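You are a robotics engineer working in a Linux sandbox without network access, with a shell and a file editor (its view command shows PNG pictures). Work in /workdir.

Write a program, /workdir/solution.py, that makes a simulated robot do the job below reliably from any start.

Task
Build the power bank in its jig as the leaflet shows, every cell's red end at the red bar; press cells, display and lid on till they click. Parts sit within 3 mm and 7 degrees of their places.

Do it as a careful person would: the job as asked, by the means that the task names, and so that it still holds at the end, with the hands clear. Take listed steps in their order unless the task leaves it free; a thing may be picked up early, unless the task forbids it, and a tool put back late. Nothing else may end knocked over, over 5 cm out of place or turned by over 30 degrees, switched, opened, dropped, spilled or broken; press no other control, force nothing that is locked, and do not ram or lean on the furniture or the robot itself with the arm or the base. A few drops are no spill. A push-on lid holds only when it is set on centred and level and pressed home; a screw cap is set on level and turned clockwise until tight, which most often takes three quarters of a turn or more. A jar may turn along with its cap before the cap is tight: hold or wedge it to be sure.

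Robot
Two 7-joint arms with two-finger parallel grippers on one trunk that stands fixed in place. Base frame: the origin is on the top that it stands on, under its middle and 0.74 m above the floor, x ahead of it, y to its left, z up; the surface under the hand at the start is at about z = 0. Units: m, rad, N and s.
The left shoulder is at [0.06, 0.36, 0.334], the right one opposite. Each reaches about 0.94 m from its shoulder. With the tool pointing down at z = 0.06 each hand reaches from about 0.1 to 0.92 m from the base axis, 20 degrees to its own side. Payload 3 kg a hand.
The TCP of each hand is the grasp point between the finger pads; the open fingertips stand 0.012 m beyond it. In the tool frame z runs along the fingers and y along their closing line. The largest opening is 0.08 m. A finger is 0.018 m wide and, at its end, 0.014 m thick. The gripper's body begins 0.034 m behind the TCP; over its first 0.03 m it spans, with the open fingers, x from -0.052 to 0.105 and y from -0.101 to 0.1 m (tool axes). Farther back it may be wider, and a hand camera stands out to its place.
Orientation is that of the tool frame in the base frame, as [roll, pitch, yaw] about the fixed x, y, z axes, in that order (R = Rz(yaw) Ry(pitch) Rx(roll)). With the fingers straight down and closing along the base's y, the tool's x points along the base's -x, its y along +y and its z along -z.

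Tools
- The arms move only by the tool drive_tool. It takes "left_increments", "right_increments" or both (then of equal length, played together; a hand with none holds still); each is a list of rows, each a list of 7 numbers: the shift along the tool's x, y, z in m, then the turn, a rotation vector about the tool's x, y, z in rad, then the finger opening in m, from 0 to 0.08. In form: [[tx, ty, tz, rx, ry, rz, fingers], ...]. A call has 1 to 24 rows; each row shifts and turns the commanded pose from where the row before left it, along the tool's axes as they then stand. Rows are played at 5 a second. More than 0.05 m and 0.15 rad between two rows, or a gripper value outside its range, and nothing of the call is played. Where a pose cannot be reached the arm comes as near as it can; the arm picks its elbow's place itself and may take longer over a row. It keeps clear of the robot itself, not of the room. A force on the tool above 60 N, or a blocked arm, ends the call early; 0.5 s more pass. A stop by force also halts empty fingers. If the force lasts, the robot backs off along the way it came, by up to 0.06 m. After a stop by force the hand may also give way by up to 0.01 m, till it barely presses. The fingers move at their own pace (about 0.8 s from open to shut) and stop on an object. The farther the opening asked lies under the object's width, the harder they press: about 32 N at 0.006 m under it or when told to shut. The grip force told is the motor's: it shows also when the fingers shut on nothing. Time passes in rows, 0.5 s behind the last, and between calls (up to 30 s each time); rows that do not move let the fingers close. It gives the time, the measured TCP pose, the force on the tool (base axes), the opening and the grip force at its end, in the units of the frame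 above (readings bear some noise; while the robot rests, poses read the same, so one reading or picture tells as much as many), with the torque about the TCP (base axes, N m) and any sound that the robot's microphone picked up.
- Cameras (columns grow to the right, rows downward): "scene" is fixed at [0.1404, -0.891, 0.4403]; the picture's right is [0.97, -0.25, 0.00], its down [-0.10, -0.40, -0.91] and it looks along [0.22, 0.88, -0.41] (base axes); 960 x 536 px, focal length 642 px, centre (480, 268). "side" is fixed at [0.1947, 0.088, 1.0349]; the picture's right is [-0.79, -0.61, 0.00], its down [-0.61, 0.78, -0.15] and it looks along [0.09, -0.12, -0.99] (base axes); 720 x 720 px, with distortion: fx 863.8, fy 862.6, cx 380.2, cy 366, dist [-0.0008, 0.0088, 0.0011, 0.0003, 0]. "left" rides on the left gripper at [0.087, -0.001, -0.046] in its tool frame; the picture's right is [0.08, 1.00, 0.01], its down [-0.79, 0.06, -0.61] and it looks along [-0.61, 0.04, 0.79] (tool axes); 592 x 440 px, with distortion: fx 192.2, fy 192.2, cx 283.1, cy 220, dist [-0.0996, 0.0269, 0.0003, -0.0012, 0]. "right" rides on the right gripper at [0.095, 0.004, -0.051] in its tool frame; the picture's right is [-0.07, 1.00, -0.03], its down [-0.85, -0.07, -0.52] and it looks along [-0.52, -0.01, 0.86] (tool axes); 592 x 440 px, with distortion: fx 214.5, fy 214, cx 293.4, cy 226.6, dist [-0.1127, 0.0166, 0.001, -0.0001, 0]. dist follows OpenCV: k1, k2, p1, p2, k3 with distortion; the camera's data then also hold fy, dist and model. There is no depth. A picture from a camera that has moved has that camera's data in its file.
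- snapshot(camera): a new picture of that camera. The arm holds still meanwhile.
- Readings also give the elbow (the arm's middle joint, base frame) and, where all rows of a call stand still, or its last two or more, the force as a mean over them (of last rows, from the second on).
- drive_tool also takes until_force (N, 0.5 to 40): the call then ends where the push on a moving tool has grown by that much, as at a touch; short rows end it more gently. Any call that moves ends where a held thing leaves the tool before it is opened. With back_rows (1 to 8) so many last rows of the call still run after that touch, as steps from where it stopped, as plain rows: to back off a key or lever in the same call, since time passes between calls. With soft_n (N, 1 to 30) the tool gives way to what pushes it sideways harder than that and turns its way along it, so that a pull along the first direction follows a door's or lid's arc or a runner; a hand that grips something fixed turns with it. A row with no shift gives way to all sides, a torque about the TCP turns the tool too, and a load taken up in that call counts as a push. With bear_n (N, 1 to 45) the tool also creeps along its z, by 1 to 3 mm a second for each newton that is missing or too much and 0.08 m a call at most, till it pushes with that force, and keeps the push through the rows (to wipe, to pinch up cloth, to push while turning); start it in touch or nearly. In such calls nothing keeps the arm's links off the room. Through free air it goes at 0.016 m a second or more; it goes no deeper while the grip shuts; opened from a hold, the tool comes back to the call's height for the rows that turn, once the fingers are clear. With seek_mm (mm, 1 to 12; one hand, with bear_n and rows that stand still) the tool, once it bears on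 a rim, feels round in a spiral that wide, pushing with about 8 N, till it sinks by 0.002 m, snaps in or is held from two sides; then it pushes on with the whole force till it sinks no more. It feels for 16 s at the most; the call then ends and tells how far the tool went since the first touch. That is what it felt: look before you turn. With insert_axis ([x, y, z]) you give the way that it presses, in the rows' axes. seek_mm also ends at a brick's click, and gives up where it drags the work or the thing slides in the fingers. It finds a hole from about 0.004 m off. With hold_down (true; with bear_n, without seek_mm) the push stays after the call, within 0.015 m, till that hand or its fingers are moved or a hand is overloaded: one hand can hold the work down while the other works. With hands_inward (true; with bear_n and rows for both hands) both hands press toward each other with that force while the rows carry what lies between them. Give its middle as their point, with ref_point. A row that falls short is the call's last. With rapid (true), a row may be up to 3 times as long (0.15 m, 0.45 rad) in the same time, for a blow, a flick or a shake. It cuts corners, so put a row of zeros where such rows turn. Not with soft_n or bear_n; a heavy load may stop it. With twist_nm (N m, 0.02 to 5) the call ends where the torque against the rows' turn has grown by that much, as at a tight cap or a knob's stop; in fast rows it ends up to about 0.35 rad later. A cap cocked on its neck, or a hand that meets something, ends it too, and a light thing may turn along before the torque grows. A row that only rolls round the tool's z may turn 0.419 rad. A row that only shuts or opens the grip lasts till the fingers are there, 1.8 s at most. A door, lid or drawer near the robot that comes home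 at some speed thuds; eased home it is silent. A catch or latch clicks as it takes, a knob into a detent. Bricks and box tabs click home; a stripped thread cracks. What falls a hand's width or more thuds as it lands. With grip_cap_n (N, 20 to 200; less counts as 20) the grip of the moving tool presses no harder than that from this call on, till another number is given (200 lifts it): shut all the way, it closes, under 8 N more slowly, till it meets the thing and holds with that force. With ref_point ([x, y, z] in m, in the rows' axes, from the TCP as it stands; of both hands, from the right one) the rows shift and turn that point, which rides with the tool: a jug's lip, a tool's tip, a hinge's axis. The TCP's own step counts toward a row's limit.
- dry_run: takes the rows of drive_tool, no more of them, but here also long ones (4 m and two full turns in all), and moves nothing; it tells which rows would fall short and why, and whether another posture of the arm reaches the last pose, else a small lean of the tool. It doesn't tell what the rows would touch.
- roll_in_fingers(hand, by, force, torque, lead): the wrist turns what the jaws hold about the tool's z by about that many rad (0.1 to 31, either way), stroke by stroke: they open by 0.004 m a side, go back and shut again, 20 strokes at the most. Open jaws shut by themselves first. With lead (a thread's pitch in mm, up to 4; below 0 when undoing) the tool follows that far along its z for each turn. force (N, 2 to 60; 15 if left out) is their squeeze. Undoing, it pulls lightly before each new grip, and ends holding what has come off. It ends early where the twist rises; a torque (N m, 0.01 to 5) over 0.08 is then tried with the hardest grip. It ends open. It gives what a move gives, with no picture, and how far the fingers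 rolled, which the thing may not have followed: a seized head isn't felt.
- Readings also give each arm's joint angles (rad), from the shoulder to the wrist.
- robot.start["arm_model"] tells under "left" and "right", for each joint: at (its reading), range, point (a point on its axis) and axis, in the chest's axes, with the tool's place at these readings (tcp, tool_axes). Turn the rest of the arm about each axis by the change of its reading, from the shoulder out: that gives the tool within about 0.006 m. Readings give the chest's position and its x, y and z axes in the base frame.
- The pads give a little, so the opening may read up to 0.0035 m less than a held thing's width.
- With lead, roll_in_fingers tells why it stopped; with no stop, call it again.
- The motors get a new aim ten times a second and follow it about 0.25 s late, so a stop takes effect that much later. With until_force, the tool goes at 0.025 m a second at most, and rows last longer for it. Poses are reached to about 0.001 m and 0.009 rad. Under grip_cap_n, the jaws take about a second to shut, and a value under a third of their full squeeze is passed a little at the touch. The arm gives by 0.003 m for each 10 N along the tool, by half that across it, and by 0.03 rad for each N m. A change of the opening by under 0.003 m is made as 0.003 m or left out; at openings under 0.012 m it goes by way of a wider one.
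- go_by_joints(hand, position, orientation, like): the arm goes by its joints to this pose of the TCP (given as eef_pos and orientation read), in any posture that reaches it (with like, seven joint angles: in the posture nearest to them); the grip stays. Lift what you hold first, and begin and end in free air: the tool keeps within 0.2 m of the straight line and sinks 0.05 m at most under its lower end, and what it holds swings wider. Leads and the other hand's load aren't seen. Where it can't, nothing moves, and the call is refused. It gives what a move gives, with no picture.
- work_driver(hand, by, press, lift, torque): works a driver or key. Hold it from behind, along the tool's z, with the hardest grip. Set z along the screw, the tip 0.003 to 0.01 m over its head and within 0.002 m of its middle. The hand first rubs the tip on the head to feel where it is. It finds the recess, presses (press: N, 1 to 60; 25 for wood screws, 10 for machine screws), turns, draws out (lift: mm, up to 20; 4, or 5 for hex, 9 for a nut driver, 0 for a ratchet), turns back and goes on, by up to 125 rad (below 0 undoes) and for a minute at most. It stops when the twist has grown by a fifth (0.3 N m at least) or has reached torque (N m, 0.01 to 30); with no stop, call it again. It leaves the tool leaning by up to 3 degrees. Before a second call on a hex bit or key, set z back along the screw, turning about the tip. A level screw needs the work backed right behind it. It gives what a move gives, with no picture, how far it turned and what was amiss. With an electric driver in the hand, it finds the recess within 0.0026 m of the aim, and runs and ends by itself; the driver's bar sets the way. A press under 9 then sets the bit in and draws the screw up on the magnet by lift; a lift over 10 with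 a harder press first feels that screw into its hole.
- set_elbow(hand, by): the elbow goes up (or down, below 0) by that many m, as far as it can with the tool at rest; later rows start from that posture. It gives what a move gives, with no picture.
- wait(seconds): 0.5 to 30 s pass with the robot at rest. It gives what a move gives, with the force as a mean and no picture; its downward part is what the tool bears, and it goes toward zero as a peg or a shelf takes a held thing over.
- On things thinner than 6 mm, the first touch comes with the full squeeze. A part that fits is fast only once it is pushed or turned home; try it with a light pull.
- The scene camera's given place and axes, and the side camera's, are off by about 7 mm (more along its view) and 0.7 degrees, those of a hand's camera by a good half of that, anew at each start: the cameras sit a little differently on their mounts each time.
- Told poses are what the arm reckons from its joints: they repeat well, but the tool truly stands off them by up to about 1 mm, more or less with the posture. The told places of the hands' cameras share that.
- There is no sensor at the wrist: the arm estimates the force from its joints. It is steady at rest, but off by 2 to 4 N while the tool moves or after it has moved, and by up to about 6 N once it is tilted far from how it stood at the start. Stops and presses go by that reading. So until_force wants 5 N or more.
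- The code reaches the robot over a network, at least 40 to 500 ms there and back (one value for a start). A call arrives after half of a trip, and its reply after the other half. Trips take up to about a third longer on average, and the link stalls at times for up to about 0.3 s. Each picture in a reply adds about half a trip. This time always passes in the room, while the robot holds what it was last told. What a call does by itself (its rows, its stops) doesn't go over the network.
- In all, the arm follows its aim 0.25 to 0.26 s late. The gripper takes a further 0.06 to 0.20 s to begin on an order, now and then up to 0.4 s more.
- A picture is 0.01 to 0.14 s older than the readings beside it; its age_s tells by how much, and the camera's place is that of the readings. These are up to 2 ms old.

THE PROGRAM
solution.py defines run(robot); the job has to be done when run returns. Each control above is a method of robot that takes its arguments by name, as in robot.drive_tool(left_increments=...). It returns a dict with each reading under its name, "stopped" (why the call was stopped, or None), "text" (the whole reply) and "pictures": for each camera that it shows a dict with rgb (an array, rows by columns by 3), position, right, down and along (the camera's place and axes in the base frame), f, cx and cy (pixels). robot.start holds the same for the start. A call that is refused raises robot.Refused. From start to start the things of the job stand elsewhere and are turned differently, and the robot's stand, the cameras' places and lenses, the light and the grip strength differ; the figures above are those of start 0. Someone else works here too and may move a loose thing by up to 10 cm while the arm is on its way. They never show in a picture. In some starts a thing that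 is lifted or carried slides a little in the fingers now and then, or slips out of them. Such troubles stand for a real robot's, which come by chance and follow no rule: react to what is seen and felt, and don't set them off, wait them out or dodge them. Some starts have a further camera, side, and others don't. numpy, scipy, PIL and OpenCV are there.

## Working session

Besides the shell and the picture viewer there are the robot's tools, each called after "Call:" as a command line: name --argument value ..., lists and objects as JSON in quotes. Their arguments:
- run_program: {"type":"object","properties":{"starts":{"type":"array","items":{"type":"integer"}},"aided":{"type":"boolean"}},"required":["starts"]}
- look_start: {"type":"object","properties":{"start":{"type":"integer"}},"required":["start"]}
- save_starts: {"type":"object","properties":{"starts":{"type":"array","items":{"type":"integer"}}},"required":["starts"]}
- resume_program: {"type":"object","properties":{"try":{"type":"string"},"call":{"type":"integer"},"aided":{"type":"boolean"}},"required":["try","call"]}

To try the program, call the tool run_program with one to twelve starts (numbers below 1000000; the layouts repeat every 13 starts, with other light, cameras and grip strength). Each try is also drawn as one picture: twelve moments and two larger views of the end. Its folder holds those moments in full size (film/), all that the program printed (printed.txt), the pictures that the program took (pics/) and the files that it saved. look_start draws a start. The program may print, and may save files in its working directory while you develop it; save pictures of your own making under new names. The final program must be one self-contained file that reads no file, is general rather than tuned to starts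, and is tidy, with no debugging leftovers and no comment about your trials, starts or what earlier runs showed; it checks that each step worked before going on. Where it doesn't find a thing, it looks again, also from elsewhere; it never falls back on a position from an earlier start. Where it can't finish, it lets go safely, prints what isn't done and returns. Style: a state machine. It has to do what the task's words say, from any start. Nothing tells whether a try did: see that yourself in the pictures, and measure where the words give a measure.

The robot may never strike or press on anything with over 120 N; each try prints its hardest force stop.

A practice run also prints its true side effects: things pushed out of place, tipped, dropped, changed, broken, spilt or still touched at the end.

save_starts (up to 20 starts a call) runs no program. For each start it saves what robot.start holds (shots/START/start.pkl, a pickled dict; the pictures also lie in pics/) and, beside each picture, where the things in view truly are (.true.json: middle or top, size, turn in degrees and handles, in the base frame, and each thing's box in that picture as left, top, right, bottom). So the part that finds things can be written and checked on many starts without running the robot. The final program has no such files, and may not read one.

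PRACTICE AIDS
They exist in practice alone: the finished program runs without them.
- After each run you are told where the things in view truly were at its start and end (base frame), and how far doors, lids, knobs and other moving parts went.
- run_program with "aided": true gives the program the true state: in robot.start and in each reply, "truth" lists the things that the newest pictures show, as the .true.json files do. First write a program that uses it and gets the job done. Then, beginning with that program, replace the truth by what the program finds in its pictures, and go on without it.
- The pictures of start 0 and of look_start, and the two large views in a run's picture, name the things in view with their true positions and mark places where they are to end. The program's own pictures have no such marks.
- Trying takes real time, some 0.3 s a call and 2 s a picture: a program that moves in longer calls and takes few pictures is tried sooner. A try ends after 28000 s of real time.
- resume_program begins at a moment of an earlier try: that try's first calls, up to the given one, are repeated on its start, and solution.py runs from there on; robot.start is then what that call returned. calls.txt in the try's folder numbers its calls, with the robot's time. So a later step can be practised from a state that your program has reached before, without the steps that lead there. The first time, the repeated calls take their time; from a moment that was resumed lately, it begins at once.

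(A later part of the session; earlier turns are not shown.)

```bash
cd /workdir && cat src/a_head.py src/b_shapes.py
```

```text
"""Builds the power bank in its jig with two arms and their hand cameras.

Lengths are in mm and angles in rad, except where the robot is spoken to. A pose is a 4 x 4 matrix.
A part's own axes are those of the finished power bank: x from the cells toward the board,
y toward the red bar, z up.
"""
import itertools
from collections import namedtuple

import cv2
import numpy as np
from scipy.spatial.transform import Rotation

X, Y, Z = np.eye(3)
CORNERS = np.array(list(itertools.product((False, True), repeat=3)))


# ---------------------------------------------------------------------------------------- geometry

def pose(at=(0, 0, 0), turn=(0, 0, 0)):
    T = np.eye(4)
    T[:3, :3] = Rotation.from_rotvec(np.array(turn, float)).as_matrix()
    T[:3, 3] = at
    return T


def inverse(T):
    return np.linalg.inv(T)


def carry(T, points):
    return np.asarray(points) @ T[:3, :3].T + T[:3, 3]


def nudged(T, step):
    """T shifted by step[:3] and turned about its own origin by step[3:], both in base axes."""
    out = pose(turn=step[3:]) @ T
    out[:3, 3] = T[:3, 3] + step[:3]
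    return out


def difference(T, origin):
    """The step that nudges origin into T."""
    turn = Rotation.from_matrix(T[:3, :3] @ origin[:3, :3].T).as_rotvec()
    return np.r_[T[:3, 3] - origin[:3, 3], turn]


def raised(T, by):
    return pose(by * Z) @ T


def unit(v):
    return v / np.maximum(np.linalg.norm(v, axis=-1, keepdims=True), 1e-12)


def dot(a, b):
    return (a * b).sum(-1)


def wrapped(angle):
    return (angle + np.pi) % (2 * np.pi) - np.pi


def heading(v):
    return np.arctan2(v[1], v[0])


def angle_between(a, b):
    return np.arccos(np.clip(dot(unit(a), unit(b)), -1, 1))


def turn_between(a, b):
    return unit(np.cross(a, b)) * angle_between(a, b)


# ------------------------------------------------------------------------------- the parts' shapes
# Sizes of the kit at scale 1. The true scale is measured along with the cameras.

WORK_PLACE = 915.0                          # its width along the bench; not scaled
LEAFLET = (212.0, 306.0, np.radians(60))    # half width, length up the sheet, slope; not scaled
JIG_PLATE = (113.5, 54.4, 8.0)              # half length, half width, height
JIG_SCREW = (107.75, 48.8, 3.25)            # x, y, radius
JIG_END_STOP = (94.2, 100.2, 18.5, 44.4)    # x from, to, y from, to
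JIG_SIDE_STOP = (74.5, 94.2, 38.5, 44.4)
JIG_STOP_HEIGHT = 6.6
JIG_MARK = -103.8                           # x of the yellow triangle
SHELL = (93.4, 37.8, 12.0, 1.8, 2.0)        # half length, half width, height, wall, floor
SHELL_SIGN = (23.85, 4.0, 1.0)              # y, half length and half width of the + and - strokes
LEDGE = (48.7, 83.5, 1.0, 21.8, 8.8)        # both x, half width, half length, height
PITCH = 22.1                                # from cell to cell
BAYS_X = -24.05                             # the middle of the six bays
RIB = (1.5, 32.3, 13.0)                     # half width, half length, height
BAR = (66.9, 1.15, 17.0)
BOARD = (19.8, 25.8, 1.6)
SOCKET = (5.4, 19.3, -17.0, -1.1, 6.5, 8.2) # x from, to, both y, half width, top
LAMP_AT = (10.4, 16.4)
DISPLAY_AT = (-11.05, 7.9)
SWITCH_AT = (-11.05, -16.0)
SWITCH = (4.0, 4.6, 10.0)                   # half width, top, top of the stem
BOARD_HOLE = (1.3, 3.95, -21.5, 1.95)       # x, both y, radius
DIODE = (2.6, 1.8)                          # radius, top
RING = (8.6, 7.7, 4.6)                      # outer and inner radius, top
FRAME = (8.5, 14.5, 1.0, 4.1)               # half width, half length, wall, top
PLATE = (1.15, 29.1, 20.1)
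CELL = (9.1, 32.4, 22.5, 30.9)              # radius, half length, both edges of the red band
STRAP = (55.4, 8.85, 2.4)
STRAP_HOLE = (44.2, 2.03)
BUTTON = (5.4, 13.4, 0.5)                   # radius, height, bevel
REFLECTOR = (7.4, 10.0, 6.6)                # radius, height, radius of its bright top
DISPLAY = (6.92, 12.87, 10.0, 5.68, 11.5)   # half width, half length, height, the same of the screen
LID = (93.4, 37.8, 13.3)
HANDLE = (-45.1, 42.5, 6.8, 21.0, 28.4)     # x from, to, half width, z from, to
LID_WINDOW = (55.55, 7.85, 6.4, 11.85)
LID_LENS = (77.0, 16.3, 7.1)
LID_HOLE = (55.5, -16.0, 6.3)

WHITE, BLACK, RED, BLUE, GREEN, YELLOW, WOOD, TOP = range(8)
ROUND = ((0.26, 0.96), (0.7, 0.7), (0.96, 0.26))    # three rectangles that fill a circle


class Shape:
    """Boxes that fill a part, and points on the edges by which it is seen.

    An edge point has the normal of its face, the way out of the face and the face's colour.
    A rim point shows only where the edge is part of the outline.
    A mark is a point that has, or has not, a colour that tells which way round the part is.
    """

    def __init__(self, spacing, glints=False):
        self.spacing = spacing
        self.glints = glints    # how large a glinting part looks depends on the light
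        self.edges, self.flanks, self.marks, self.solids = [], [], [], []

    def solid(self, a, b):
        self.solids.append((np.minimum(a, b), np.maximum(a, b)))

    def post(self, radius, height):
        for wide, long in ROUND:
            self.solid((-wide * radius, -long * radius, 0), (wide * radius, long * radius, height))

    def spread(self, a, b):
        a, b = np.array(a, float), np.array(b, float)
        count = max(1, round(np.linalg.norm(b - a) / self.spacing))
        return a + np.outer((np.arange(count) + 0.7) / (count + 0.4), b - a)

    def line(self, a, b, normal, out, colour, rim=False):
        self.edges += [np.r_[p, normal, out, colour, rim] for p in self.spread(a, b)]

    def patch(self, a, b, colour, normal=Z, rim=False):
        middle, half = np.add(a, b) / 2, np.abs(np.subtract(b, a)) / 2
        for out in (X, -X, Y, -Y, Z, -Z):
            if out @ normal == 0:
                along = np.cross(normal, out) * half
                self.line(middle + out * half - along, middle + out * half + along, normal, out, colour, rim)

    def box(self, a, b, colour):
        self.solid(a, b)
        middle, half = np.add(a, b) / 2, np.abs(np.subtract(b, a)) / 2
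        for normal in (X, -X, Y, -Y, Z, -Z):
            centre, span = middle + normal * half, half * (normal == 0)
            self.patch(centre - span, centre + span, colour, normal, rim=True)

    def spokes(self, radius, axis):
        turns = np.linspace(0, 2 * np.pi, max(12, 4 * round(1.6 * radius / self.spacing)), endpoint=False)
        return np.outer(np.cos(turns), X) + np.outer(np.sin(turns), np.cross(axis, X))

    def disc(self, centre, radius, colour, normal=Z, rim=False, hole=False):
        for spoke in self.spokes(radius, normal):
            self.edges.append(np.r_[centre + radius * spoke, normal, -spoke if hole else spoke, colour, rim])

    def girdle(self, centre, radius, out, colour, rim=False):
        for spoke in self.spokes(radius, out):
            self.edges.append(np.r_[centre + radius * spoke, spoke, out, colour, rim])

    def flank(self, a, b, radius, colour):
        self.flanks += [np.r_[p, unit(np.subtract(b, a)), radius, colour] for p in self.spread(a, b)]

    def mark(self, a, b, normal, colour, has=1):
        self.marks += [np.r_[p, normal, colour, has] for p in self.spread(a, b)]

    def done(self):
        self.marks = np.array(self.marks).reshape(-1, 8)
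        self.edges = np.array(self.edges).reshape(-1, 11)
        self.flanks = np.array(self.flanks).reshape(-1, 8)
        self.solids = np.array(self.solids, float)
        self.low, self.high = self.solids[:, 0].min(0), self.solids[:, 1].max(0)
        return self

    def seen_from(self, eye):
        """Points, tangents, ways out and colours of the edges that face an eye."""
        point, normal, out = self.edges[:, :3], self.edges[:, 3:6], self.edges[:, 6:9]
        colour, rim = self.edges[:, 9], self.edges[:, 10] > 0
        sight = unit(eye - point)
        shows = np.where(rim, (dot(normal, sight) > 0) & (dot(out, sight) <= 0), dot(normal, sight) > 0.3)
        found = [(point[shows], np.cross(normal, out)[shows], (out + normal * rim[:, None])[shows], colour[shows])]
        centre, axis, radius = self.flanks[:, :3], self.flanks[:, 3:6], self.flanks[:, 6:7]
        toward = eye - centre - dot(eye - centre, axis)[:, None] * axis
        lean = np.minimum(radius / np.linalg.norm(toward, axis=1, keepdims=True), 1)
        for side in (1, -1):
            spoke = unit(toward) * lean + side * np.cross(axis, unit(toward)) * np.sqrt(1 - lean ** 2)
            found.append((centre + radius * spoke, axis, spoke, self.flanks[:, 7]))
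        point, tangent, out, colour = (np.concatenate(part) for part in zip(*found))
        return point, tangent, out, colour.astype(int)


def leaflet_shape():
    """The origin is the middle of the sheet's lower edge, and y runs up the sheet."""
    s = Shape(8.0)
    x, y, _ = LEAFLET
    s.solid((-x, 0, -4), (x, y, 0))
    s.solid((-0.6 * x, 0, -150), (0.6 * x, y, 0))
    s.patch((-x, 0, 0), (x, y, 0), WHITE)
    return s.done()


def trunk_shape():
    """The post between the arms, in base axes."""
    s = Shape(0)
    s.post(58, 12)
    s.post(53, 80)
    s.solid((-110, -30, 80), (102, 30, 128))
    s.solid((-200, -25, 128), (45, 25, 300))
    return s.done()


def foot_shape():
    s = Shape(0)
    s.post(72, 300)
    return s.done()


def neighbours_shape():
    """The work places next door. The origin is where the row of leaflets meets the bench's right end."""
    s = Shape(0)
    s.solid((0, -900, 0), (900, 400, 300))
    s.solid((-1500, -340, 0), (-WORK_PLACE - 20, 0, 30))
    s.solid((-1500, -25, 0), (-WORK_PLACE - 80, 400, 300))
    return s.done()


def jig_shape():
    """The origin is the middle of the plate's top."""
    s = Shape(4.0)
    x, y, height = JIG_PLATE
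    s.solid((-x, -y, -height), (x, y, 0))
    for sx, sy in itertools.product((1, -1), repeat=2):
        s.disc(np.array([sx * JIG_SCREW[0], sy * JIG_SCREW[1], 0.3]), JIG_SCREW[2], WHITE)
        top, flip = JIG_STOP_HEIGHT, np.array([sx, sy, 1])
        x0, x1, y0, y1 = JIG_END_STOP
        s.solid(flip * (x0, y0, 0), flip * (x1, y1, top))
        s.line(flip * (x1, y0, top), flip * (x1, y1, top), Z, sx * X, BLACK, rim=True)
        s.line(flip * (x1, y0, 0), flip * (x1, y1, 0), sx * X, -Z, BLACK, rim=True)
        s.line(flip * (x0, y0, 0), flip * (x0, JIG_SIDE_STOP[2], 0), -sx * X, -Z, BLACK, rim=True)
        x0, x1, y0, y1 = JIG_SIDE_STOP
        s.solid(flip * (x0, y0, 0), flip * (x1, y1, top))
        s.line(flip * (x0, y1, top), flip * (x1, y1, top), Z, sy * Y, BLACK, rim=True)
        s.line(flip * (x0, y1, 0), flip * (x1, y1, 0), sy * Y, -Z, BLACK, rim=True)
        s.line(flip * (x0, y0, 0), flip * (x1, y0, 0), -sy * Y, -Z, BLACK, rim=True)
    for side in (1, -1):
        s.line((-x, side * y, 0), (x, side * y, 0), Z, side * Y, RED, rim=True)
        s.mark(side * JIG_MARK * X, side * JIG_MARK * X, Z, YELLOW, has=side)
    return s.done()


def bay_x(index):
    return BAYS_X + (index - 2.5) * PITCH


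def shell_shape():
    s = Shape(3.0)
    x, y, height, wall, floor = SHELL
    s.solid((-x, -y, 0), (x, y, floor))
    s.solid((-x, -y, 0), (wall - x, y, height))
    s.line((-x, -y, height), (-x, y, height), Z, -X, WHITE)
    for side in (1, -1):
        s.solid((-x, side * (y - wall), 0), (x, side * y, height))
        s.solid((x - 7, side * 25, 0), (x, side * y, height + 1))
        s.line((-x, side * y, height), (x, side * y, height), Z, side * Y, WHITE)
        s.line((x, side * 25, height), (x, side * y, height), Z, X, WHITE)
    for rib in range(7):
        s.solid((bay_x(rib - 0.5) - RIB[0], -RIB[1], 0), (bay_x(rib - 0.5) + RIB[0], RIB[1], RIB[2]))
    for rib in (1, 5):
        s.solid((bay_x(rib - 0.5) - 1.5, -1.5, 0), (bay_x(rib - 0.5) + 1.5, 1.5, 22.7))
    for ledge in LEDGE[:2]:
        s.solid((ledge - LEDGE[2], -LEDGE[3], 0), (ledge + LEDGE[2], LEDGE[3], LEDGE[4]))
    at, long, short = SHELL_SIGN
    for bay in map(bay_x, range(6)):
        s.patch((bay - long, -at - short, floor), (bay + long, -at + short, floor), BLACK)
        for arm, across in ((X, Y), (-X, Y), (Y, X), (-Y, X)):
            middle = np.array([bay, at, floor])
            s.line(middle + long * arm, middle + long * arm, Z, arm, RED)
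            for out in (across, -across):
                s.line(middle + 0.65 * long * arm + short * out, middle + 0.65 * long * arm + short * out, Z, out, RED)
    return s.done()


def bar_shape(colour, back):
    """The contacts are on the face opposite to back."""
    s = Shape(3.0)
    x, y, height = BAR
    s.solid((-x, -y, 0), (x, y, height))
    s.patch((-x, back * y, 0), (x, back * y, height), colour, back * Y, rim=True)
    s.line((-x, back * y, height), (x, back * y, height), Z, back * Y, colour, rim=True)
    s.line((-x, -back * y, height), (x, -back * y, height), Z, -back * Y, colour, rim=True)
    for side in (1, -1):
        s.mark((-40, side * y, height / 2), (40, side * y, height / 2), side * Y, colour, has=side * back)
    s.spacing = 0.8
    for end in (1, -1):
        s.line((end * x, -0.6 * y, height), (end * x, 0.6 * y, height), Z, end * X, colour, rim=True)
        s.patch((end * x, -y, 0), (end * x, y, height), colour, end * X, rim=True)
    return s.done()


def board_shape():
    s = Shape(2.0)
    x, y, top = BOARD
    s.box((-x, -y, 0), (x, y, top), BLUE)
    for at in SOCKET[2:4]:
        s.solid((SOCKET[0], at - SOCKET[4], top), (SOCKET[1], at + SOCKET[4], SOCKET[5]))
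        s.patch((SOCKET[0], at - SOCKET[4], SOCKET[5]), (SOCKET[1], at + SOCKET[4], SOCKET[5]), WHITE, rim=True)
    for at in BOARD_HOLE[1:3]:
        s.disc(np.array([BOARD_HOLE[0], at, top]), BOARD_HOLE[3], BLUE, rim=True, hole=True)
    s.disc(np.r_[LAMP_AT, DIODE[1]], DIODE[0], YELLOW)
    low, high = np.subtract(SWITCH_AT, SWITCH[0]), np.add(SWITCH_AT, SWITCH[0])
    s.solid(np.r_[low, top], np.r_[high, SWITCH[1]])
    s.solid(np.r_[low + 2, top], np.r_[high - 2, SWITCH[2]])
    s.patch(np.r_[low, SWITCH[1]], np.r_[high, SWITCH[1]], WHITE, rim=True)
    return s.done()


def plate_shape():
    s = Shape(2.0)
    s.box((-PLATE[0], -PLATE[1], 0), PLATE, BLACK)
    for face, end in itertools.product((1, -1), repeat=2):
        s.mark((face * PLATE[0], 9 * end, 10), (face * PLATE[0], 23 * end, 10), face * X, BLACK, has=end)
    return s.done()


def cell_shape():
    """The origin is the cell's middle."""
    s = Shape(3.0)
    radius, end, band, band_end = CELL
    for wide, high in ROUND:
        s.solid((-wide * radius, -end, -high * radius), (wide * radius, end, high * radius))
    s.flank((2 - end) * Y, (band - 1) * Y, radius, GREEN)
    s.girdle(-end * Y, radius - 0.3, -Y, GREEN, rim=True)
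    s.spacing = 1.4
    s.flank((band + 1) * Y, (end - 2) * Y, radius, RED)
    s.girdle(band * Y, radius, -Y, RED)
    s.girdle(band_end * Y, radius, Y, RED)
    return s.done()


def strap_shape():
    s = Shape(2.5)
    s.box((-STRAP[0], -STRAP[1], 0), STRAP, RED)
    for side in (1, -1):
        s.disc(np.array([side * STRAP_HOLE[0], 0, STRAP[2]]), STRAP_HOLE[1], RED, hole=True)
    return s.done()


def button_shape():
    s = Shape(1.2)
    radius, height, bevel = BUTTON
    s.post(radius, height)
    s.flank(0.5 * Z, (height - 0.5) * Z, radius, RED)
    for centre, out, rim in (((height - bevel / 2) * Z, Z, radius - bevel / 2), (0 * Z, -Z, radius)):
        s.disc(centre, rim, RED, out, rim=True)
        s.girdle(centre, rim, out, RED, rim=True)
    return s.done()


def reflector_shape():
    s = Shape(1.0, glints=True)
    radius, height, lens = REFLECTOR
    s.post(radius, height)
    s.disc(height * Z, lens, WHITE)
    return s.done()


def display_shape():
    s = Shape(1.2, glints=True)
    x, y, height, screen_x, screen_y = DISPLAY
    s.solid((-x, -y, 0), (x, y, height))
    s.patch((-screen_x, -screen_y, height), (screen_x, screen_y, height), BLACK)
    return s.done()


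def lid_shape():
    s = Shape(3.0)
    x, y, top = LID
    s.box((-x, -y, 0), (x, y, top), BLUE)
    s.solid((HANDLE[0], -HANDLE[2], top), (HANDLE[1], HANDLE[2], HANDLE[4]))
    s.patch((HANDLE[0], -HANDLE[2], HANDLE[4]), (HANDLE[1], HANDLE[2], HANDLE[4]), BLACK, rim=True)
    s.spacing = 1.5
    middle, half = np.array(LID_WINDOW[:2]), np.array(LID_WINDOW[2:])
    s.patch(np.r_[middle - half, top], np.r_[middle + half, top], BLACK)
    s.disc(np.r_[LID_LENS[:2], top], LID_LENS[2], WHITE)
    s.disc(np.r_[LID_HOLE[:2], top], LID_HOLE[2], BLUE, rim=True, hole=True)
    return s.done()


SHAPES = {"leaflet": leaflet_shape(), "trunk": trunk_shape(), "foot": foot_shape(),
          "neighbours": neighbours_shape(), "jig": jig_shape(), "shell": shell_shape(),
          "red bar": bar_shape(RED, 1), "black bar": bar_shape(BLACK, -1),
          "board": board_shape(), "port plate": plate_shape(), "cell": cell_shape(), "strap": strap_shape(),
          "button": button_shape(), "reflector": reflector_shape(), "display": display_shape(), "lid": lid_shape()}
```

```bash
cd /workdir && cat src/d_find.py src/f_bench.py
```

```text
# ---------------------------------------------------------------------------------- finding things

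PLAN_LOW, PLAN_HIGH, GRAIN = np.float32([10, -700]), np.float32([760, 700]), 1.6
SURE = 0.45     # the agreement at which a thing counts as seen


def ramp(value, start, end):
    return np.clip((value - start) / (end - start), 0, 1)


def colour_maps(rgb):
    """How well each pixel passes for each colour, from 0 to 1. TOP is the bench top's colour."""
    hue, strength, light = cv2.split(cv2.cvtColor(np.maximum(rgb, 0).astype(np.float32), cv2.COLOR_RGB2HSV))

    def hued(start, end, soft):
        return ramp(np.abs((hue - (start + end) / 2 + 180) % 360 - 180), (end - start) / 2 + soft, (end - start) / 2)

    return {WHITE: ramp(strength, 0.32, 0.2) * ramp(light, 65, 100),
            BLACK: ramp(light, 115, 30),
            RED: hued(-15, 26, 8) * ramp(strength, 0.4, 0.55) * ramp(light, 40, 60),
            BLUE: hued(198, 235, 10) * ramp(strength, 0.3, 0.45),
            YELLOW: hued(35, 58, 6) * ramp(strength, 0.45, 0.65),
            WOOD: hued(12, 50, 10) * ramp(strength, 0.15, 0.25) * ramp(strength, 0.6, 0.5),
            TOP: hued(115, 185, 10) * ramp(strength, 0.12, 0.22) * ramp(light, 30, 50)}


class Plan:
    """The bench from straight above, put together from pictures, as a map for each colour."""

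    def __init__(self, views, level):
        self.views = views
        x, y = np.meshgrid(*(np.arange(low, high, GRAIN) for low, high in zip(PLAN_LOW, PLAN_HIGH)), indexing="ij")
        self.places = np.dstack([x, y, np.full_like(x, level)])
        total, green, weight = np.zeros_like(self.places), np.zeros_like(x), np.zeros_like(x)
        for view in views:
            reach = 1.6 * (view.eye[2] - level)
            low, high = self.index(view.eye[:2] - reach), self.index(view.eye[:2] + reach)
            part = np.s_[low[0]:high[0] + 1, low[1]:high[1] + 1]
            places = self.places[part]
            pixels, seen = view.project(places)
            steep = (seen & ~view.covered(places)) * unit(view.eye - places)[..., 2] ** 16
            colours = view.colours(pixels) * steep[..., None]
            total[part] += colours
            green[part] += colours @ view.rig.green
            weight[part] += steep
        self.rgb = total / np.maximum(weight, 1e-30)[..., None]
        self.maps = colour_maps(self.rgb)
        self.maps[GREEN] = self.maps[TOP] * np.sqrt(ramp(green / (total[..., 1] + 1e-30), 0.03, 0.4))
        light = self.rgb.max(-1)
        around = cv2.morphologyEx(light, cv2.MORPH_CLOSE, np.ones((15, 15)))
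        self.maps[BLACK] = ramp(light / (around + 1), 0.85, 0.6) * (weight > 0)

    def index(self, at):
        cell = np.rint((at - PLAN_LOW) / GRAIN).astype(np.int32)
        return tuple(np.clip(cell[..., k], 0, self.places.shape[k] - 1) for k in range(2))

    def matches(self, pattern, scale, yaws, least=0.35):
        """Places and turns, best first, where the maps look like a pattern."""
        colour, _, points = pattern[0]
        centre = points.mean(0)
        size = np.abs(points - centre).max(0)
        stride = 3 if size.max() > 80 else 2 if size.max() > 20 else 1
        near = cv2.blur(self.maps[colour], (2 * int(size.min() / GRAIN) + 1,) * 2)[::stride, ::stride] > 0.2
        spots = self.places[::stride, ::stride][near]
        scores = np.zeros((len(yaws), len(spots)))
        for (row, yaw), (colour, weight, points) in itertools.product(enumerate(yaws), pattern):
            at = np.float32(spots[:, None, :2]) + np.float32(scale * (points - centre) @ pose(turn=yaw * Z)[:2, :2].T)
            scores[row] += weight * self.maps[colour][self.index(at)].mean(-1)
        best = scores.max(0)
        while len(best) and best.max() > least:
            i = best.argmax()
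            yaw = yaws[scores[:, i].argmax()]
            yield carry(pose(spots[i], yaw * Z), np.r_[-scale * centre, 0]), yaw, best[i]
            best[np.linalg.norm(spots - spots[i], axis=1) < max(10, 0.4 * size.max())] = -1

    def erase(self, corners, colours=range(TOP)):
        outline = cv2.convexHull(np.rint((corners[:, :2] - PLAN_LOW) / GRAIN).astype(np.int32)[:, ::-1].copy())
        for colour in colours:
            cv2.fillConvexPoly(self.maps[colour], outline, 0)


def area(x, y, at=(0, 0)):
    """Points that fill a rectangle of these half sizes."""
    spans = [np.linspace(-half, half, int(np.clip(half / 2 + 1.6, 1, 9))) for half in (x, y)]
    return np.array(list(itertools.product(*spans))) + at


def border(x, y, beyond=0):
    """Points along the sides of a rectangle of these half sizes, or so far beyond them."""
    return np.array([point for side in (1, -1) for s in np.linspace(-0.9, 0.9, 5)
                     for point in ((side * (x + beyond), s * y), (s * x, side * (y + beyond)))])


def circle(radius):
    turns = np.arange(12) * np.pi / 6
    return radius * np.c_[np.cos(turns), np.sin(turns)]


def patch_of(colour, x, y, inset):
    inner = max(x - inset, 0), max(y - inset, 0)
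    return [(colour, 1, border(*inner)), (colour, -1, border(*inner, 2 * inset))]


def turns(stop, step):
    return np.radians(np.arange(0, stop, step))


# What each thing looks like in a plan, as (colour, weight, points), and the turns that are tried.
PATTERNS = {
    "leaflet": ([(WHITE, 0.6, area(195, 0, (0, 7))), (WHITE, -0.6, area(195, 0, (0, -9)))]
                + [(WHITE, weight, area(0, 15, (side * x, 30))) for side in (1, -1)
                   for weight, x in ((0.2, 203), (-0.2, 240))], turns(80, 2) - np.radians(130)),
    "jig": (patch_of(WOOD, *JIG_PLATE[:2], 6)
            + [(BLACK, 0.25, area(4, 1, (x, y))) for x in (-86, 86) for y in (-41.5, 41.5)], turns(180, 3)),
    "lid": (patch_of(BLUE, *LID[:2], 6) + [(BLUE, -0.4, area(30, 0))], turns(180, 4)),
    "shell": (patch_of(WHITE, *SHELL[:2], 5), turns(180, 4)),
    "board": ([(BLUE, 0.7, area(8, 20, (-9, 2))), (WHITE, 0.3, area(3, 10, (12, -9))), (BLUE, -1, border(25, 31))],
              turns(360, 8)),
    "strap": (patch_of(RED, *STRAP[:2], 4), turns(180, 4)),
    "cell": ([(RED, 0.5, area(5, 1, (0, 27))), (RED, -0.4, border(10, 5, 5) + (0, 27)), (TOP, 0.15, area(4, 22, (0, -6))),
              (GREEN, 0.45, area(4, 22, (0, -6))), (GREEN, -0.4, border(13, 37))], turns(360, 5)),
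    "red bar": (patch_of(RED, *BAR[:2], 5), turns(180, 2)),
    "black bar": (patch_of(BLACK, *BAR[:2], 5), turns(180, 2)),
    "port plate": (patch_of(BLACK, *PLATE[:2], 5), turns(180, 4)),
    "display": ([(BLACK, 0.3, area(3, 8)), (WHITE, -0.5, area(3, 8)), (WHITE, 0.7, border(6.6, 12.5)),
                 (WHITE, -0.7, border(6.6, 12.5, 5))], turns(180, 9)),
    "reflector": ([(WHITE, 1, circle(4)), (WHITE, -1, circle(11)), (BLUE, -0.3, circle(11))], turns(1, 1)),
    "button": ([(RED, 1, circle(2.5)), (RED, -1, circle(9)), (WHITE, -0.3, circle(9))], turns(1, 1)),
}
TWO_WAYS = ("jig", "lid", "shell", "red bar", "black bar", "port plate")    # a plan doesn't tell their ends apart
HALF_TURN = pose(turn=np.pi * Z)


def likeness(thing, views, others=()):
    """From -1 to 1: how well the colours at the thing's marks bear out which way round it is."""
    marks, votes = thing.shape.marks, []
    points = thing.place(marks[:, :3])
    for view in views if len(marks) else ():
        pixels, shows = view.project(points)
        shows &= (dot(marks[:, 3:6], unit(thing.local(view.eye) - marks[:, :3])) > 0.3) & ~view.behind_gripper(points)
        for other in others:
            shows &= other is thing or ~other.hides(points, view.eye, 0.3)
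        maps = colour_maps(view.colours(pixels[None]))
        votes += [marks[i, 7] * (2 * maps[marks[i, 6]][0, i] - 1) for i in np.flatnonzero(shows)]
    return sum(votes) / (len(votes) + 1)


def nearest_views(views, at, count=8):
    showing = [view for view in views if view.project(at)[1] and not view.behind_gripper(at[None])[0]]
    return sorted(showing, key=lambda view: np.linalg.norm(view.eye - at))[:count]


def levelled(thing):
    """The thing's pose without a turn that doesn't show or a tilt that is too slight to be real."""
    axes = thing.pose[:3, :3]
    if thing.kind == "cell":
        across = unit(np.cross(axes[:, 1], Z))
        axes = np.c_[across, axes[:, 1], np.cross(across, axes[:, 1])]
    up = axes[2].copy()
    size, top = thing.shape.high - thing.shape.low, np.abs(up).argmax()
    up[(np.abs(up) * np.hypot(size, size[top]) < 3.6) & (np.arange(3) != top)] = 0
    axes = pose(turn=turn_between(axes @ up, Z))[:3, :3] @ axes
    return pose(thing.middle, Rotation.from_matrix(axes).as_rotvec()) @ pose(-thing.scale * thing.local(thing.middle))


def best_fit(guesses, views, others=(), tilt=0.1):
    """Fits rough guesses of one thing to the pictures. Returns the best one and its agreement."""
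    rated = []
    for thing in guesses:
        near = nearest_views(views, thing.middle)
        if near:
            reaches = (8, 5, 3, 1.5, 1.5) if thing.radius > 90 else (3, 2, 1.5, 1.5)
            if thing.radius <= 90:
                slide(thing, near[:6], lattice((6, 4), (6, 4), (6, 3), (0, 0), (0, 0), (0, 0)), others)
            fit(thing, near, stiffness((6, 6, 6), (tilt, tilt, 0.1)), others=others, reaches=reaches)
            share = agreement(thing, near, others)[0]
            rated.append((share + 0.5 * likeness(thing, views, others), share, thing))
    _, share, thing = max(rated, key=lambda entry: entry[0], default=(0, 0, guesses[0]))
    return thing, share


def sightings(kind, plan, scales, level, others=(), tries=6):
    """The things of a kind that the plan suggests, each with its agreement, best first."""
    pattern, yaws = PATTERNS[kind]
    found = []
    for at, yaw, score in itertools.islice(plan.matches(pattern, np.mean(scales), yaws), tries):
        ways = (np.eye(4), HALF_TURN) if kind in TWO_WAYS else (np.eye(4),)
        guesses = [Thing(kind, pose((*at[:2], level - SHAPES[kind].low[2]), yaw * Z) @ way, scale)
                   for scale in scales for way in ways]
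        thing, share = best_fit(guesses, plan.views, others, tilt=0.005 if kind == "jig" else 0.15)
        found.append((share + score, thing, share))
    apart = []
    for _, thing, share in sorted(found, key=lambda entry: -entry[0]):
        if all(np.linalg.norm(thing.middle - other.middle) > 12 for other, _ in apart):
            apart.append((thing, share))
    return apart


# ----------------------------------------------------------------------------------------- the bench

KIT = {"lid": 1, "shell": 1, "board": 1, "strap": 1, "cell": 6, "red bar": 1, "black bar": 1, "port plate": 1,
       "display": 1, "reflector": 1, "button": 1}
AMPLE = 9.5     # clearance beyond which more doesn't matter


def skin(boxes, spacing):
    """Points on the faces of boxes."""
    points = []
    for low, high in boxes:
        lines = [np.linspace(a, b, int(np.ceil((b - a) / spacing)) + 1) for a, b in zip(low, high)]
        grid = np.stack(np.meshgrid(*lines), -1).reshape(-1, 3)
        points.append(grid[((grid == low) | (grid == high)).any(1)])
    return np.concatenate(points)


FINGER_SKIN = np.r_[skin(finger_boxes(2)[:2], 2.7), skin(finger_boxes(2)[2:], 5)]
HAND_SKIN = skin([((-26, -103, -65), (26, 103, -33)), ((-34, -105, -140), (34, 105, -65)),
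                  ((-52, -28, -80), (0, 28, -34)), ((0, -12, -95), (80, 12, -50)), ((66, -23, -75), (114, 23, -31)),
                  ((-48, -48, -170), (48, 48, -105)), ((-65, -65, -300), (65, 65, -170))], 14)


def hand_points(gap):
    return np.r_[FINGER_SKIN + np.outer(np.sign(FINGER_SKIN[:, 1]), Y) * (gap / 2 - 1), HAND_SKIN]


class Bench:
    """What is known of the bench: fixtures to keep off, the jig, loose parts and those that are built in."""

    def __init__(self, arms):
        self.level, self.scale, self.jig = -4.0, 1.0, None
        self.fixtures = [Thing("trunk", np.eye(4), 1)] + [Thing("foot", pose(arm.shoulder * (1, 1, 0)), 1) for arm in arms]
        self.loose, self.built = [], []
        self.plan = None    # the last plan of the whole bench
        self.doubted = []   # things that a close look didn't bear out

    @property
    def parts(self):
        return ([self.jig] if self.jig else []) + self.built + self.loose

    def clearance(self, points, without=None):
        columns = np.ascontiguousarray(points.T)
        low, high = columns.min(1), columns.max(1)
        least = min(AMPLE, low[2] - self.level)
        for thing in self.fixtures + self.parts:
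            corners, margin = thing.corners(), max(least, 0)
            start, end = corners.min(0) - margin, corners.max(0) + margin
            if thing is not without and (end > low).all() and (start < high).all():
                near = ((columns > start[:, None]) & (columns < end[:, None])).all(0)
                least = thing.distances(points[near]).min(initial=least) if near.any() else least
        return least

    def find_fixtures(self, plan):
        """The leaflet stands at the back, and the bench ends square to it."""
        pattern, yaws = PATTERNS["leaflet"]
        for at, yaw, _ in plan.matches(pattern, 1, yaws, 0.45):
            if at[0] > 330 and abs(at[1]) < 330:
                leaflet = Thing("leaflet", pose((*at[:2], self.level + 2), yaw * Z) @ pose(turn=LEAFLET[2] * X), 1)
                fit(leaflet, plan.views, stiffness((10, 10, 3), (1e-4, 1e-4, 0.03)), reaches=(10, 6, 3))
                row = leaflet.pose @ pose(turn=-LEAFLET[2] * X)
                along = carry(inverse(row), plan.places[plan.maps[TOP] > 0.5])[:, 0]
                counts, ends = np.histogram(along, np.arange(300, 900, 5))
                end = ends[np.argmax(counts <= 0.15 * counts.max())]
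                self.fixtures[3:] = [leaflet, Thing("neighbours", row @ pose(end * X), 1)]
                return
        raise Setback("the leaflet isn't in sight")

    def blank_known(self, plan):
        leaflet, neighbours = self.fixtures[3:]
        plan.erase(leaflet.place([(side * x, y, 0) for side in (1, -1) for x, y in ((216, -12), (260, 700))]))
        plan.erase(neighbours.place([(x, y, 0) for x in (-8, 900) for y in (-900, 900)]))
        plan.erase(neighbours.place([(x, y, 0) for x in (-WORK_PLACE, -2000) for y in (-900, 900)]), (WHITE, BLACK, BLUE))
        for post in self.fixtures[:3]:
            plan.erase(post.place(np.c_[circle(80), np.zeros(12)]))
        for side in itertools.product((1, -1), repeat=2) if self.jig else ():
            corner = [(x * side[0], y * side[1], 0) for x, y in ((96, 44), (96, 55), (114, 55), (114, 36), (100, 36))]
            plan.erase(self.jig.place(corner), (WHITE,))
        for thing in self.built + self.loose:
            plan.erase(thing.corners(1))

    def find_jig(self, plan):
        self.blank_known(plan)
        for jig, share in sightings("jig", plan, (0.93, 0.97, 1.01, 1.05, 1.09), self.level, tries=2)[:1]:
            if share > 0.4:
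                self.jig = jig
                self.measure()

    def measure(self):
        self.scale = self.jig.scale
        self.level = self.jig.pose[2, 3] - self.scale * JIG_PLATE[2]

    def missing(self, kind):
        return KIT[kind] - sum(thing.kind == kind for thing in self.parts)

    def credible(self, thing):
        strikes = sum(old.kind == thing.kind and np.linalg.norm(old.middle - thing.middle) < 12 for old in self.doubted)
        own = thing.kind == "cell" or self.fixtures[-1].local(thing.middle)[0] > -WORK_PLACE
        apart = all(other.distances(thing.middle[None])[0] > 0.5 for other in self.parts)
        return own and apart and strikes < 2 and thing.corners()[:, 2].min() > self.level - 4

    def find_parts(self, plan):
        """Adds those of the missing parts that the plan's pictures show."""
        for kind in filter(self.missing, KIT):
            self.blank_known(plan)
            level = self.level + (7 if kind in ("board", "strap") else 4)
            for thing, share in sightings(kind, plan, (self.scale,), level, self.parts, self.missing(kind) + 5):
                thing.pose = levelled(thing)
                if self.missing(kind) and share > SURE and self.credible(thing):
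                    self.loose.append(thing)

    def in_the_way(self, part):
        """The loose things that lie where a part is to come down."""
        points = part.place(skin([(part.shape.low - 3, part.shape.high + (3, 3, 15))], 3))
        points = np.r_[points, part.place(np.c_[(spots := area(*part.shape.high[:2])), np.full(len(spots), 4)])]
        return [thing for thing in self.loose if thing.distances(points).min() < 0]

    def free_places(self, part, suits=bool):
        """Poses, well apart, in which a part can be laid on the bare top and then suits, the handiest first."""
        bare = self.plan.maps[TOP] > 0.5
        footprint = area(*np.maximum(part.scale * part.shape.high[:2] + 8, 28))
        spots, given = self.plan.places[::10, ::10][bare[::10, ::10]], [part.middle]
        cramped = sum(np.maximum(310 - np.linalg.norm(spots - foot.pose[:3, 3], axis=1), 0) for foot in self.fixtures[1:3])
        remote = np.linalg.norm((spots - (330, np.clip(part.middle[1], -250, 250), 0)) * (2, 1, 0), axis=1)
        for spot in spots[np.argsort(remote + 5 * cramped)]:
            for turn in (0, 0.7, -0.7, 1.4, -1.4) if np.linalg.norm(given - spot, axis=1).min() > 60 else ():
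                at = pose((*spot[:2], self.level - part.scale * part.shape.low[2]), (heading(part.pose[:3, 0]) + turn) * Z)
                under = carry(at, np.c_[footprint, np.zeros(len(footprint))])
                if bare[self.plan.index(under[:, :2])].all() and self.clearance(under + 9 * Z, part) > 8 and suits(part.at(at)):
                    given.append(spot)
                    yield at
                    break


# --------------------------------------------------------------------------------- grips and seats

# Where the fingertips end, the line they close along, the part's width there, the room left on each side,
# and how much the grip is frowned on.
Grip = namedtuple("Grip", "at across width room cost", defaults=[0])
BAR_GRIPS = [Grip((x, 0, BAR[2] - 4.8), Y, 2 * BAR[1], 6, abs(x) / 40) for x in (0, 20, -20, 36, -36, 54, -54)]
GRIPS = {
    "shell": [Grip((bay_x(3), 0, 6.5), X, PITCH + 2 * RIB[0], 1.8)],
    "red bar": BAR_GRIPS,
    "black bar": BAR_GRIPS,
    "board": [Grip((13, np.mean(SOCKET[2:4]), 5.0), Y, SOCKET[3] - SOCKET[2] + 2 * SOCKET[4], 3)],
    "port plate": [Grip((0, 0, PLATE[2] - 4.8), X, 2 * PLATE[0], 6)],
    "cell": [Grip((0, 0, z), Y, 2 * CELL[1], 4, z / 6) for z in (1.5, 4)]
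            + [Grip((0, y, -3), X, 2 * CELL[0], 3, 1.2 + abs(y) / 40) for y in (0, 14, -14, 26, -26)],
    "strap": [Grip((x, 0, z), Y, 2 * STRAP[1], 3, abs(x) / 40 + z + 0.8) for x in (0, 20, -20) for z in (-0.8, 0.9)],
    "button": [Grip((0, 0, BUTTON[1] - depth), Y, 2 * BUTTON[0], room, 5.8 - depth) for depth, room in ((5.8, 3), (4.2, 3), (2.6, 2))],
    "reflector": [Grip((0, 0, REFLECTOR[1] - depth), Y, 2 * REFLECTOR[0], room, 8 - 2 * depth) for depth, room in ((4, 3), (2.3, 2))],
    "display": [Grip((0, 0, DISPLAY[2] - 3), Y, 2 * DISPLAY[1], 3), Grip((0, 0, DISPLAY[2] - 4), X, 2 * DISPLAY[0], 3, 0.5),
                Grip((0, 0, DISPLAY[2] - 2), Y, 2 * DISPLAY[1], 2, 4)],
    "lid": [Grip((0, 0, HANDLE[3] - 4), Y, 2 * HANDLE[2], 6)],
}
# About the tool's x and y.
LEANS = [(0, 0), (0, 0.2), (0, 0.35), (0, 0.5), (0.12, 0), (0, 0.62), (0, 0.75), (0.2, 0), (0.28, 0), (0.35, 0),
         (0.42, 0), (0, 0.88), (0, 0.92)]
STABLE = ("lid", "shell", "cell", "display", "reflector", "button")     # these may be laid on the bare top

# Turns that leave a part as it was.
SPINS = [pose(turn=turn * Z) for turn in turns(360, 15)]
SAME = {"cell": [pose(turn=turn * Y) for turn in (0, 0.3, -0.3, 0.6, -0.6, 0.9, -0.9)], "button": SPINS,
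        "reflector": SPINS, "strap": SPINS[::12], "display": SPINS[::12]}

# A part, the part it sits in and where, how far above its seat it can first touch, and how far above it may end.
Step = namedtuple("Step", "kind base at entry slack")
STEPS = [Step("shell", "jig", (0, 0, 0), 7, 2.5),
         Step("red bar", "shell", (BAYS_X, 34.1, SHELL[4]), 11, 2.2),
         Step("black bar", "shell", (BAYS_X, -34.1, SHELL[4]), 11, 2.2),
         Step("board", "shell", (66.5, 0, LEDGE[4]), 6, 2.3),
         Step("port plate", "shell", (90.2, 0, SHELL[4]), 11, 2.2),
         *[Step("cell", "shell", (bay_x(bay), 0, SHELL[4] + CELL[0]), 17, 2.0) for bay in range(6)],
         Step("strap", "shell", (BAYS_X, 0, SHELL[4] + 2 * CELL[0]), 3, 1.5),
         Step("display", "board", (*DISPLAY_AT, BOARD[2]), 3, 1.5),
         Step("reflector", "board", (*LAMP_AT, BOARD[2]), 3, 1.7),
         Step("button", "board", (*SWITCH_AT, SWITCH[1]), 6, 2.2),
         Step("lid", "shell", (0, 0, SHELL[2]), 15, 2.8)]
# Where the parts that click home are pressed, and with what gap between the fingers.
PRESSES = {"cell": [((0, 0, CELL[0]), 22)], "display": [((0, 0, DISPLAY[2]), 0)],
           "lid": [((0, 0, HANDLE[4]), 0), ((-68, 0, LID[2]), 40), ((68, 0, LID[2]), 52)]}
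LET_GO = 2.0    # how far each finger opens to leave a part

# A way to move a part: the tool's poses at both ends, the part's pose in the tool's axes,
# and how far above its seat the fingers have to let go.
Move = namedtuple("Move", "cost arm grip pick place hold drop")


def tool_in(grip, scale, flip, roll, pitch):
    """The tool's pose in the axes of the gripped part. The more it leans, the nearer to their corner the pads grip."""
    pivot = pose(scale * np.array(grip.at) + 3 * Z)
    pivot[:3, :3] = np.c_[np.cross(Z, flip * grip.across), flip * grip.across, -Z]
    return pivot @ pose(turn=(roll, pitch, 0)) @ pose((6 * pitch, 0, 3 - TIP))


def opening_for(grip, scale):
    return min(scale * grip.width + 2 * grip.room, WIDEST)


def moves(bench, arms, part, seat, steepest=0.8):
    """Ways to take a part to a seat with the hand clear of everything else, the more upright ones first."""
    def at_pick(tool, grip):
        points = hand_points(opening_for(grip, part.scale))
        room = min(bench.clearance(carry(backed(tool, back), points), part) for back in (0, 12))
        return (np.inf if room < 0.8 else 0.3 * max(0, 1 - room / 4)), 0

    def at_seat(tool, grip):
        points = carry(tool, hand_points(part.scale * grip.width + LET_GO))
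        drop, most = 0, 11 if part.kind == "cell" else 2
        while drop < most and (room := bench.clearance(points + drop * Z, part)) < 0.1:
            drop += max(0.1 - room, 0.2, drop / 12)
        return (np.inf if drop >= most else 0.1 * drop), drop

    def options(at, tool, grip, judge):
        found = {arm: [] for arm in arms}
        for same in SAME.get(part.kind, SPINS[:1]):
            placed = at @ same @ tool
            strains = {arm: arm.strain(placed) for arm in arms}
            cost, drop = judge(placed, grip) if min(strains.values()) < 1 else (np.inf, 0)
            for arm in arms:
                if strains[arm] < 1 and cost < np.inf:
                    found[arm].append((cost + strains[arm] + 2 * angle_between(placed[:3, 2], -Z), placed, drop))
        return {arm: sorted(entries, key=lambda entry: entry[0]) for arm, entries in found.items()}

    known = {}
    for rank, (roll, pitch) in enumerate(itertools.takewhile(lambda lean: lean[1] <= steepest, LEANS)):
        found = []
        for grip, flip, sign in itertools.product(GRIPS[part.kind], (1, -1), (1, -1) if roll or pitch else (1,)):
            picks = options(part.pose, tool_in(grip, part.scale, flip, sign * roll, sign * pitch), grip, at_pick)
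            if any(picks.values()):
                square = tool_in(grip, part.scale, flip, 0, sign * pitch)
                places = known[square.tobytes()] = known.get(square.tobytes()) or options(seat, square, grip, at_seat)
                for arm in arms:
                    cost = rank + grip.cost + max(0, -arm.side * part.middle[1]) / 150
                    found += [Move(cost + first + second, arm, grip, pick, place, inverse(square), drop)
                              for first, pick, _ in picks[arm][:6] for second, place, drop in places[arm][:1]]
        yield from sorted(found, key=lambda move: move.cost)[:10]
```

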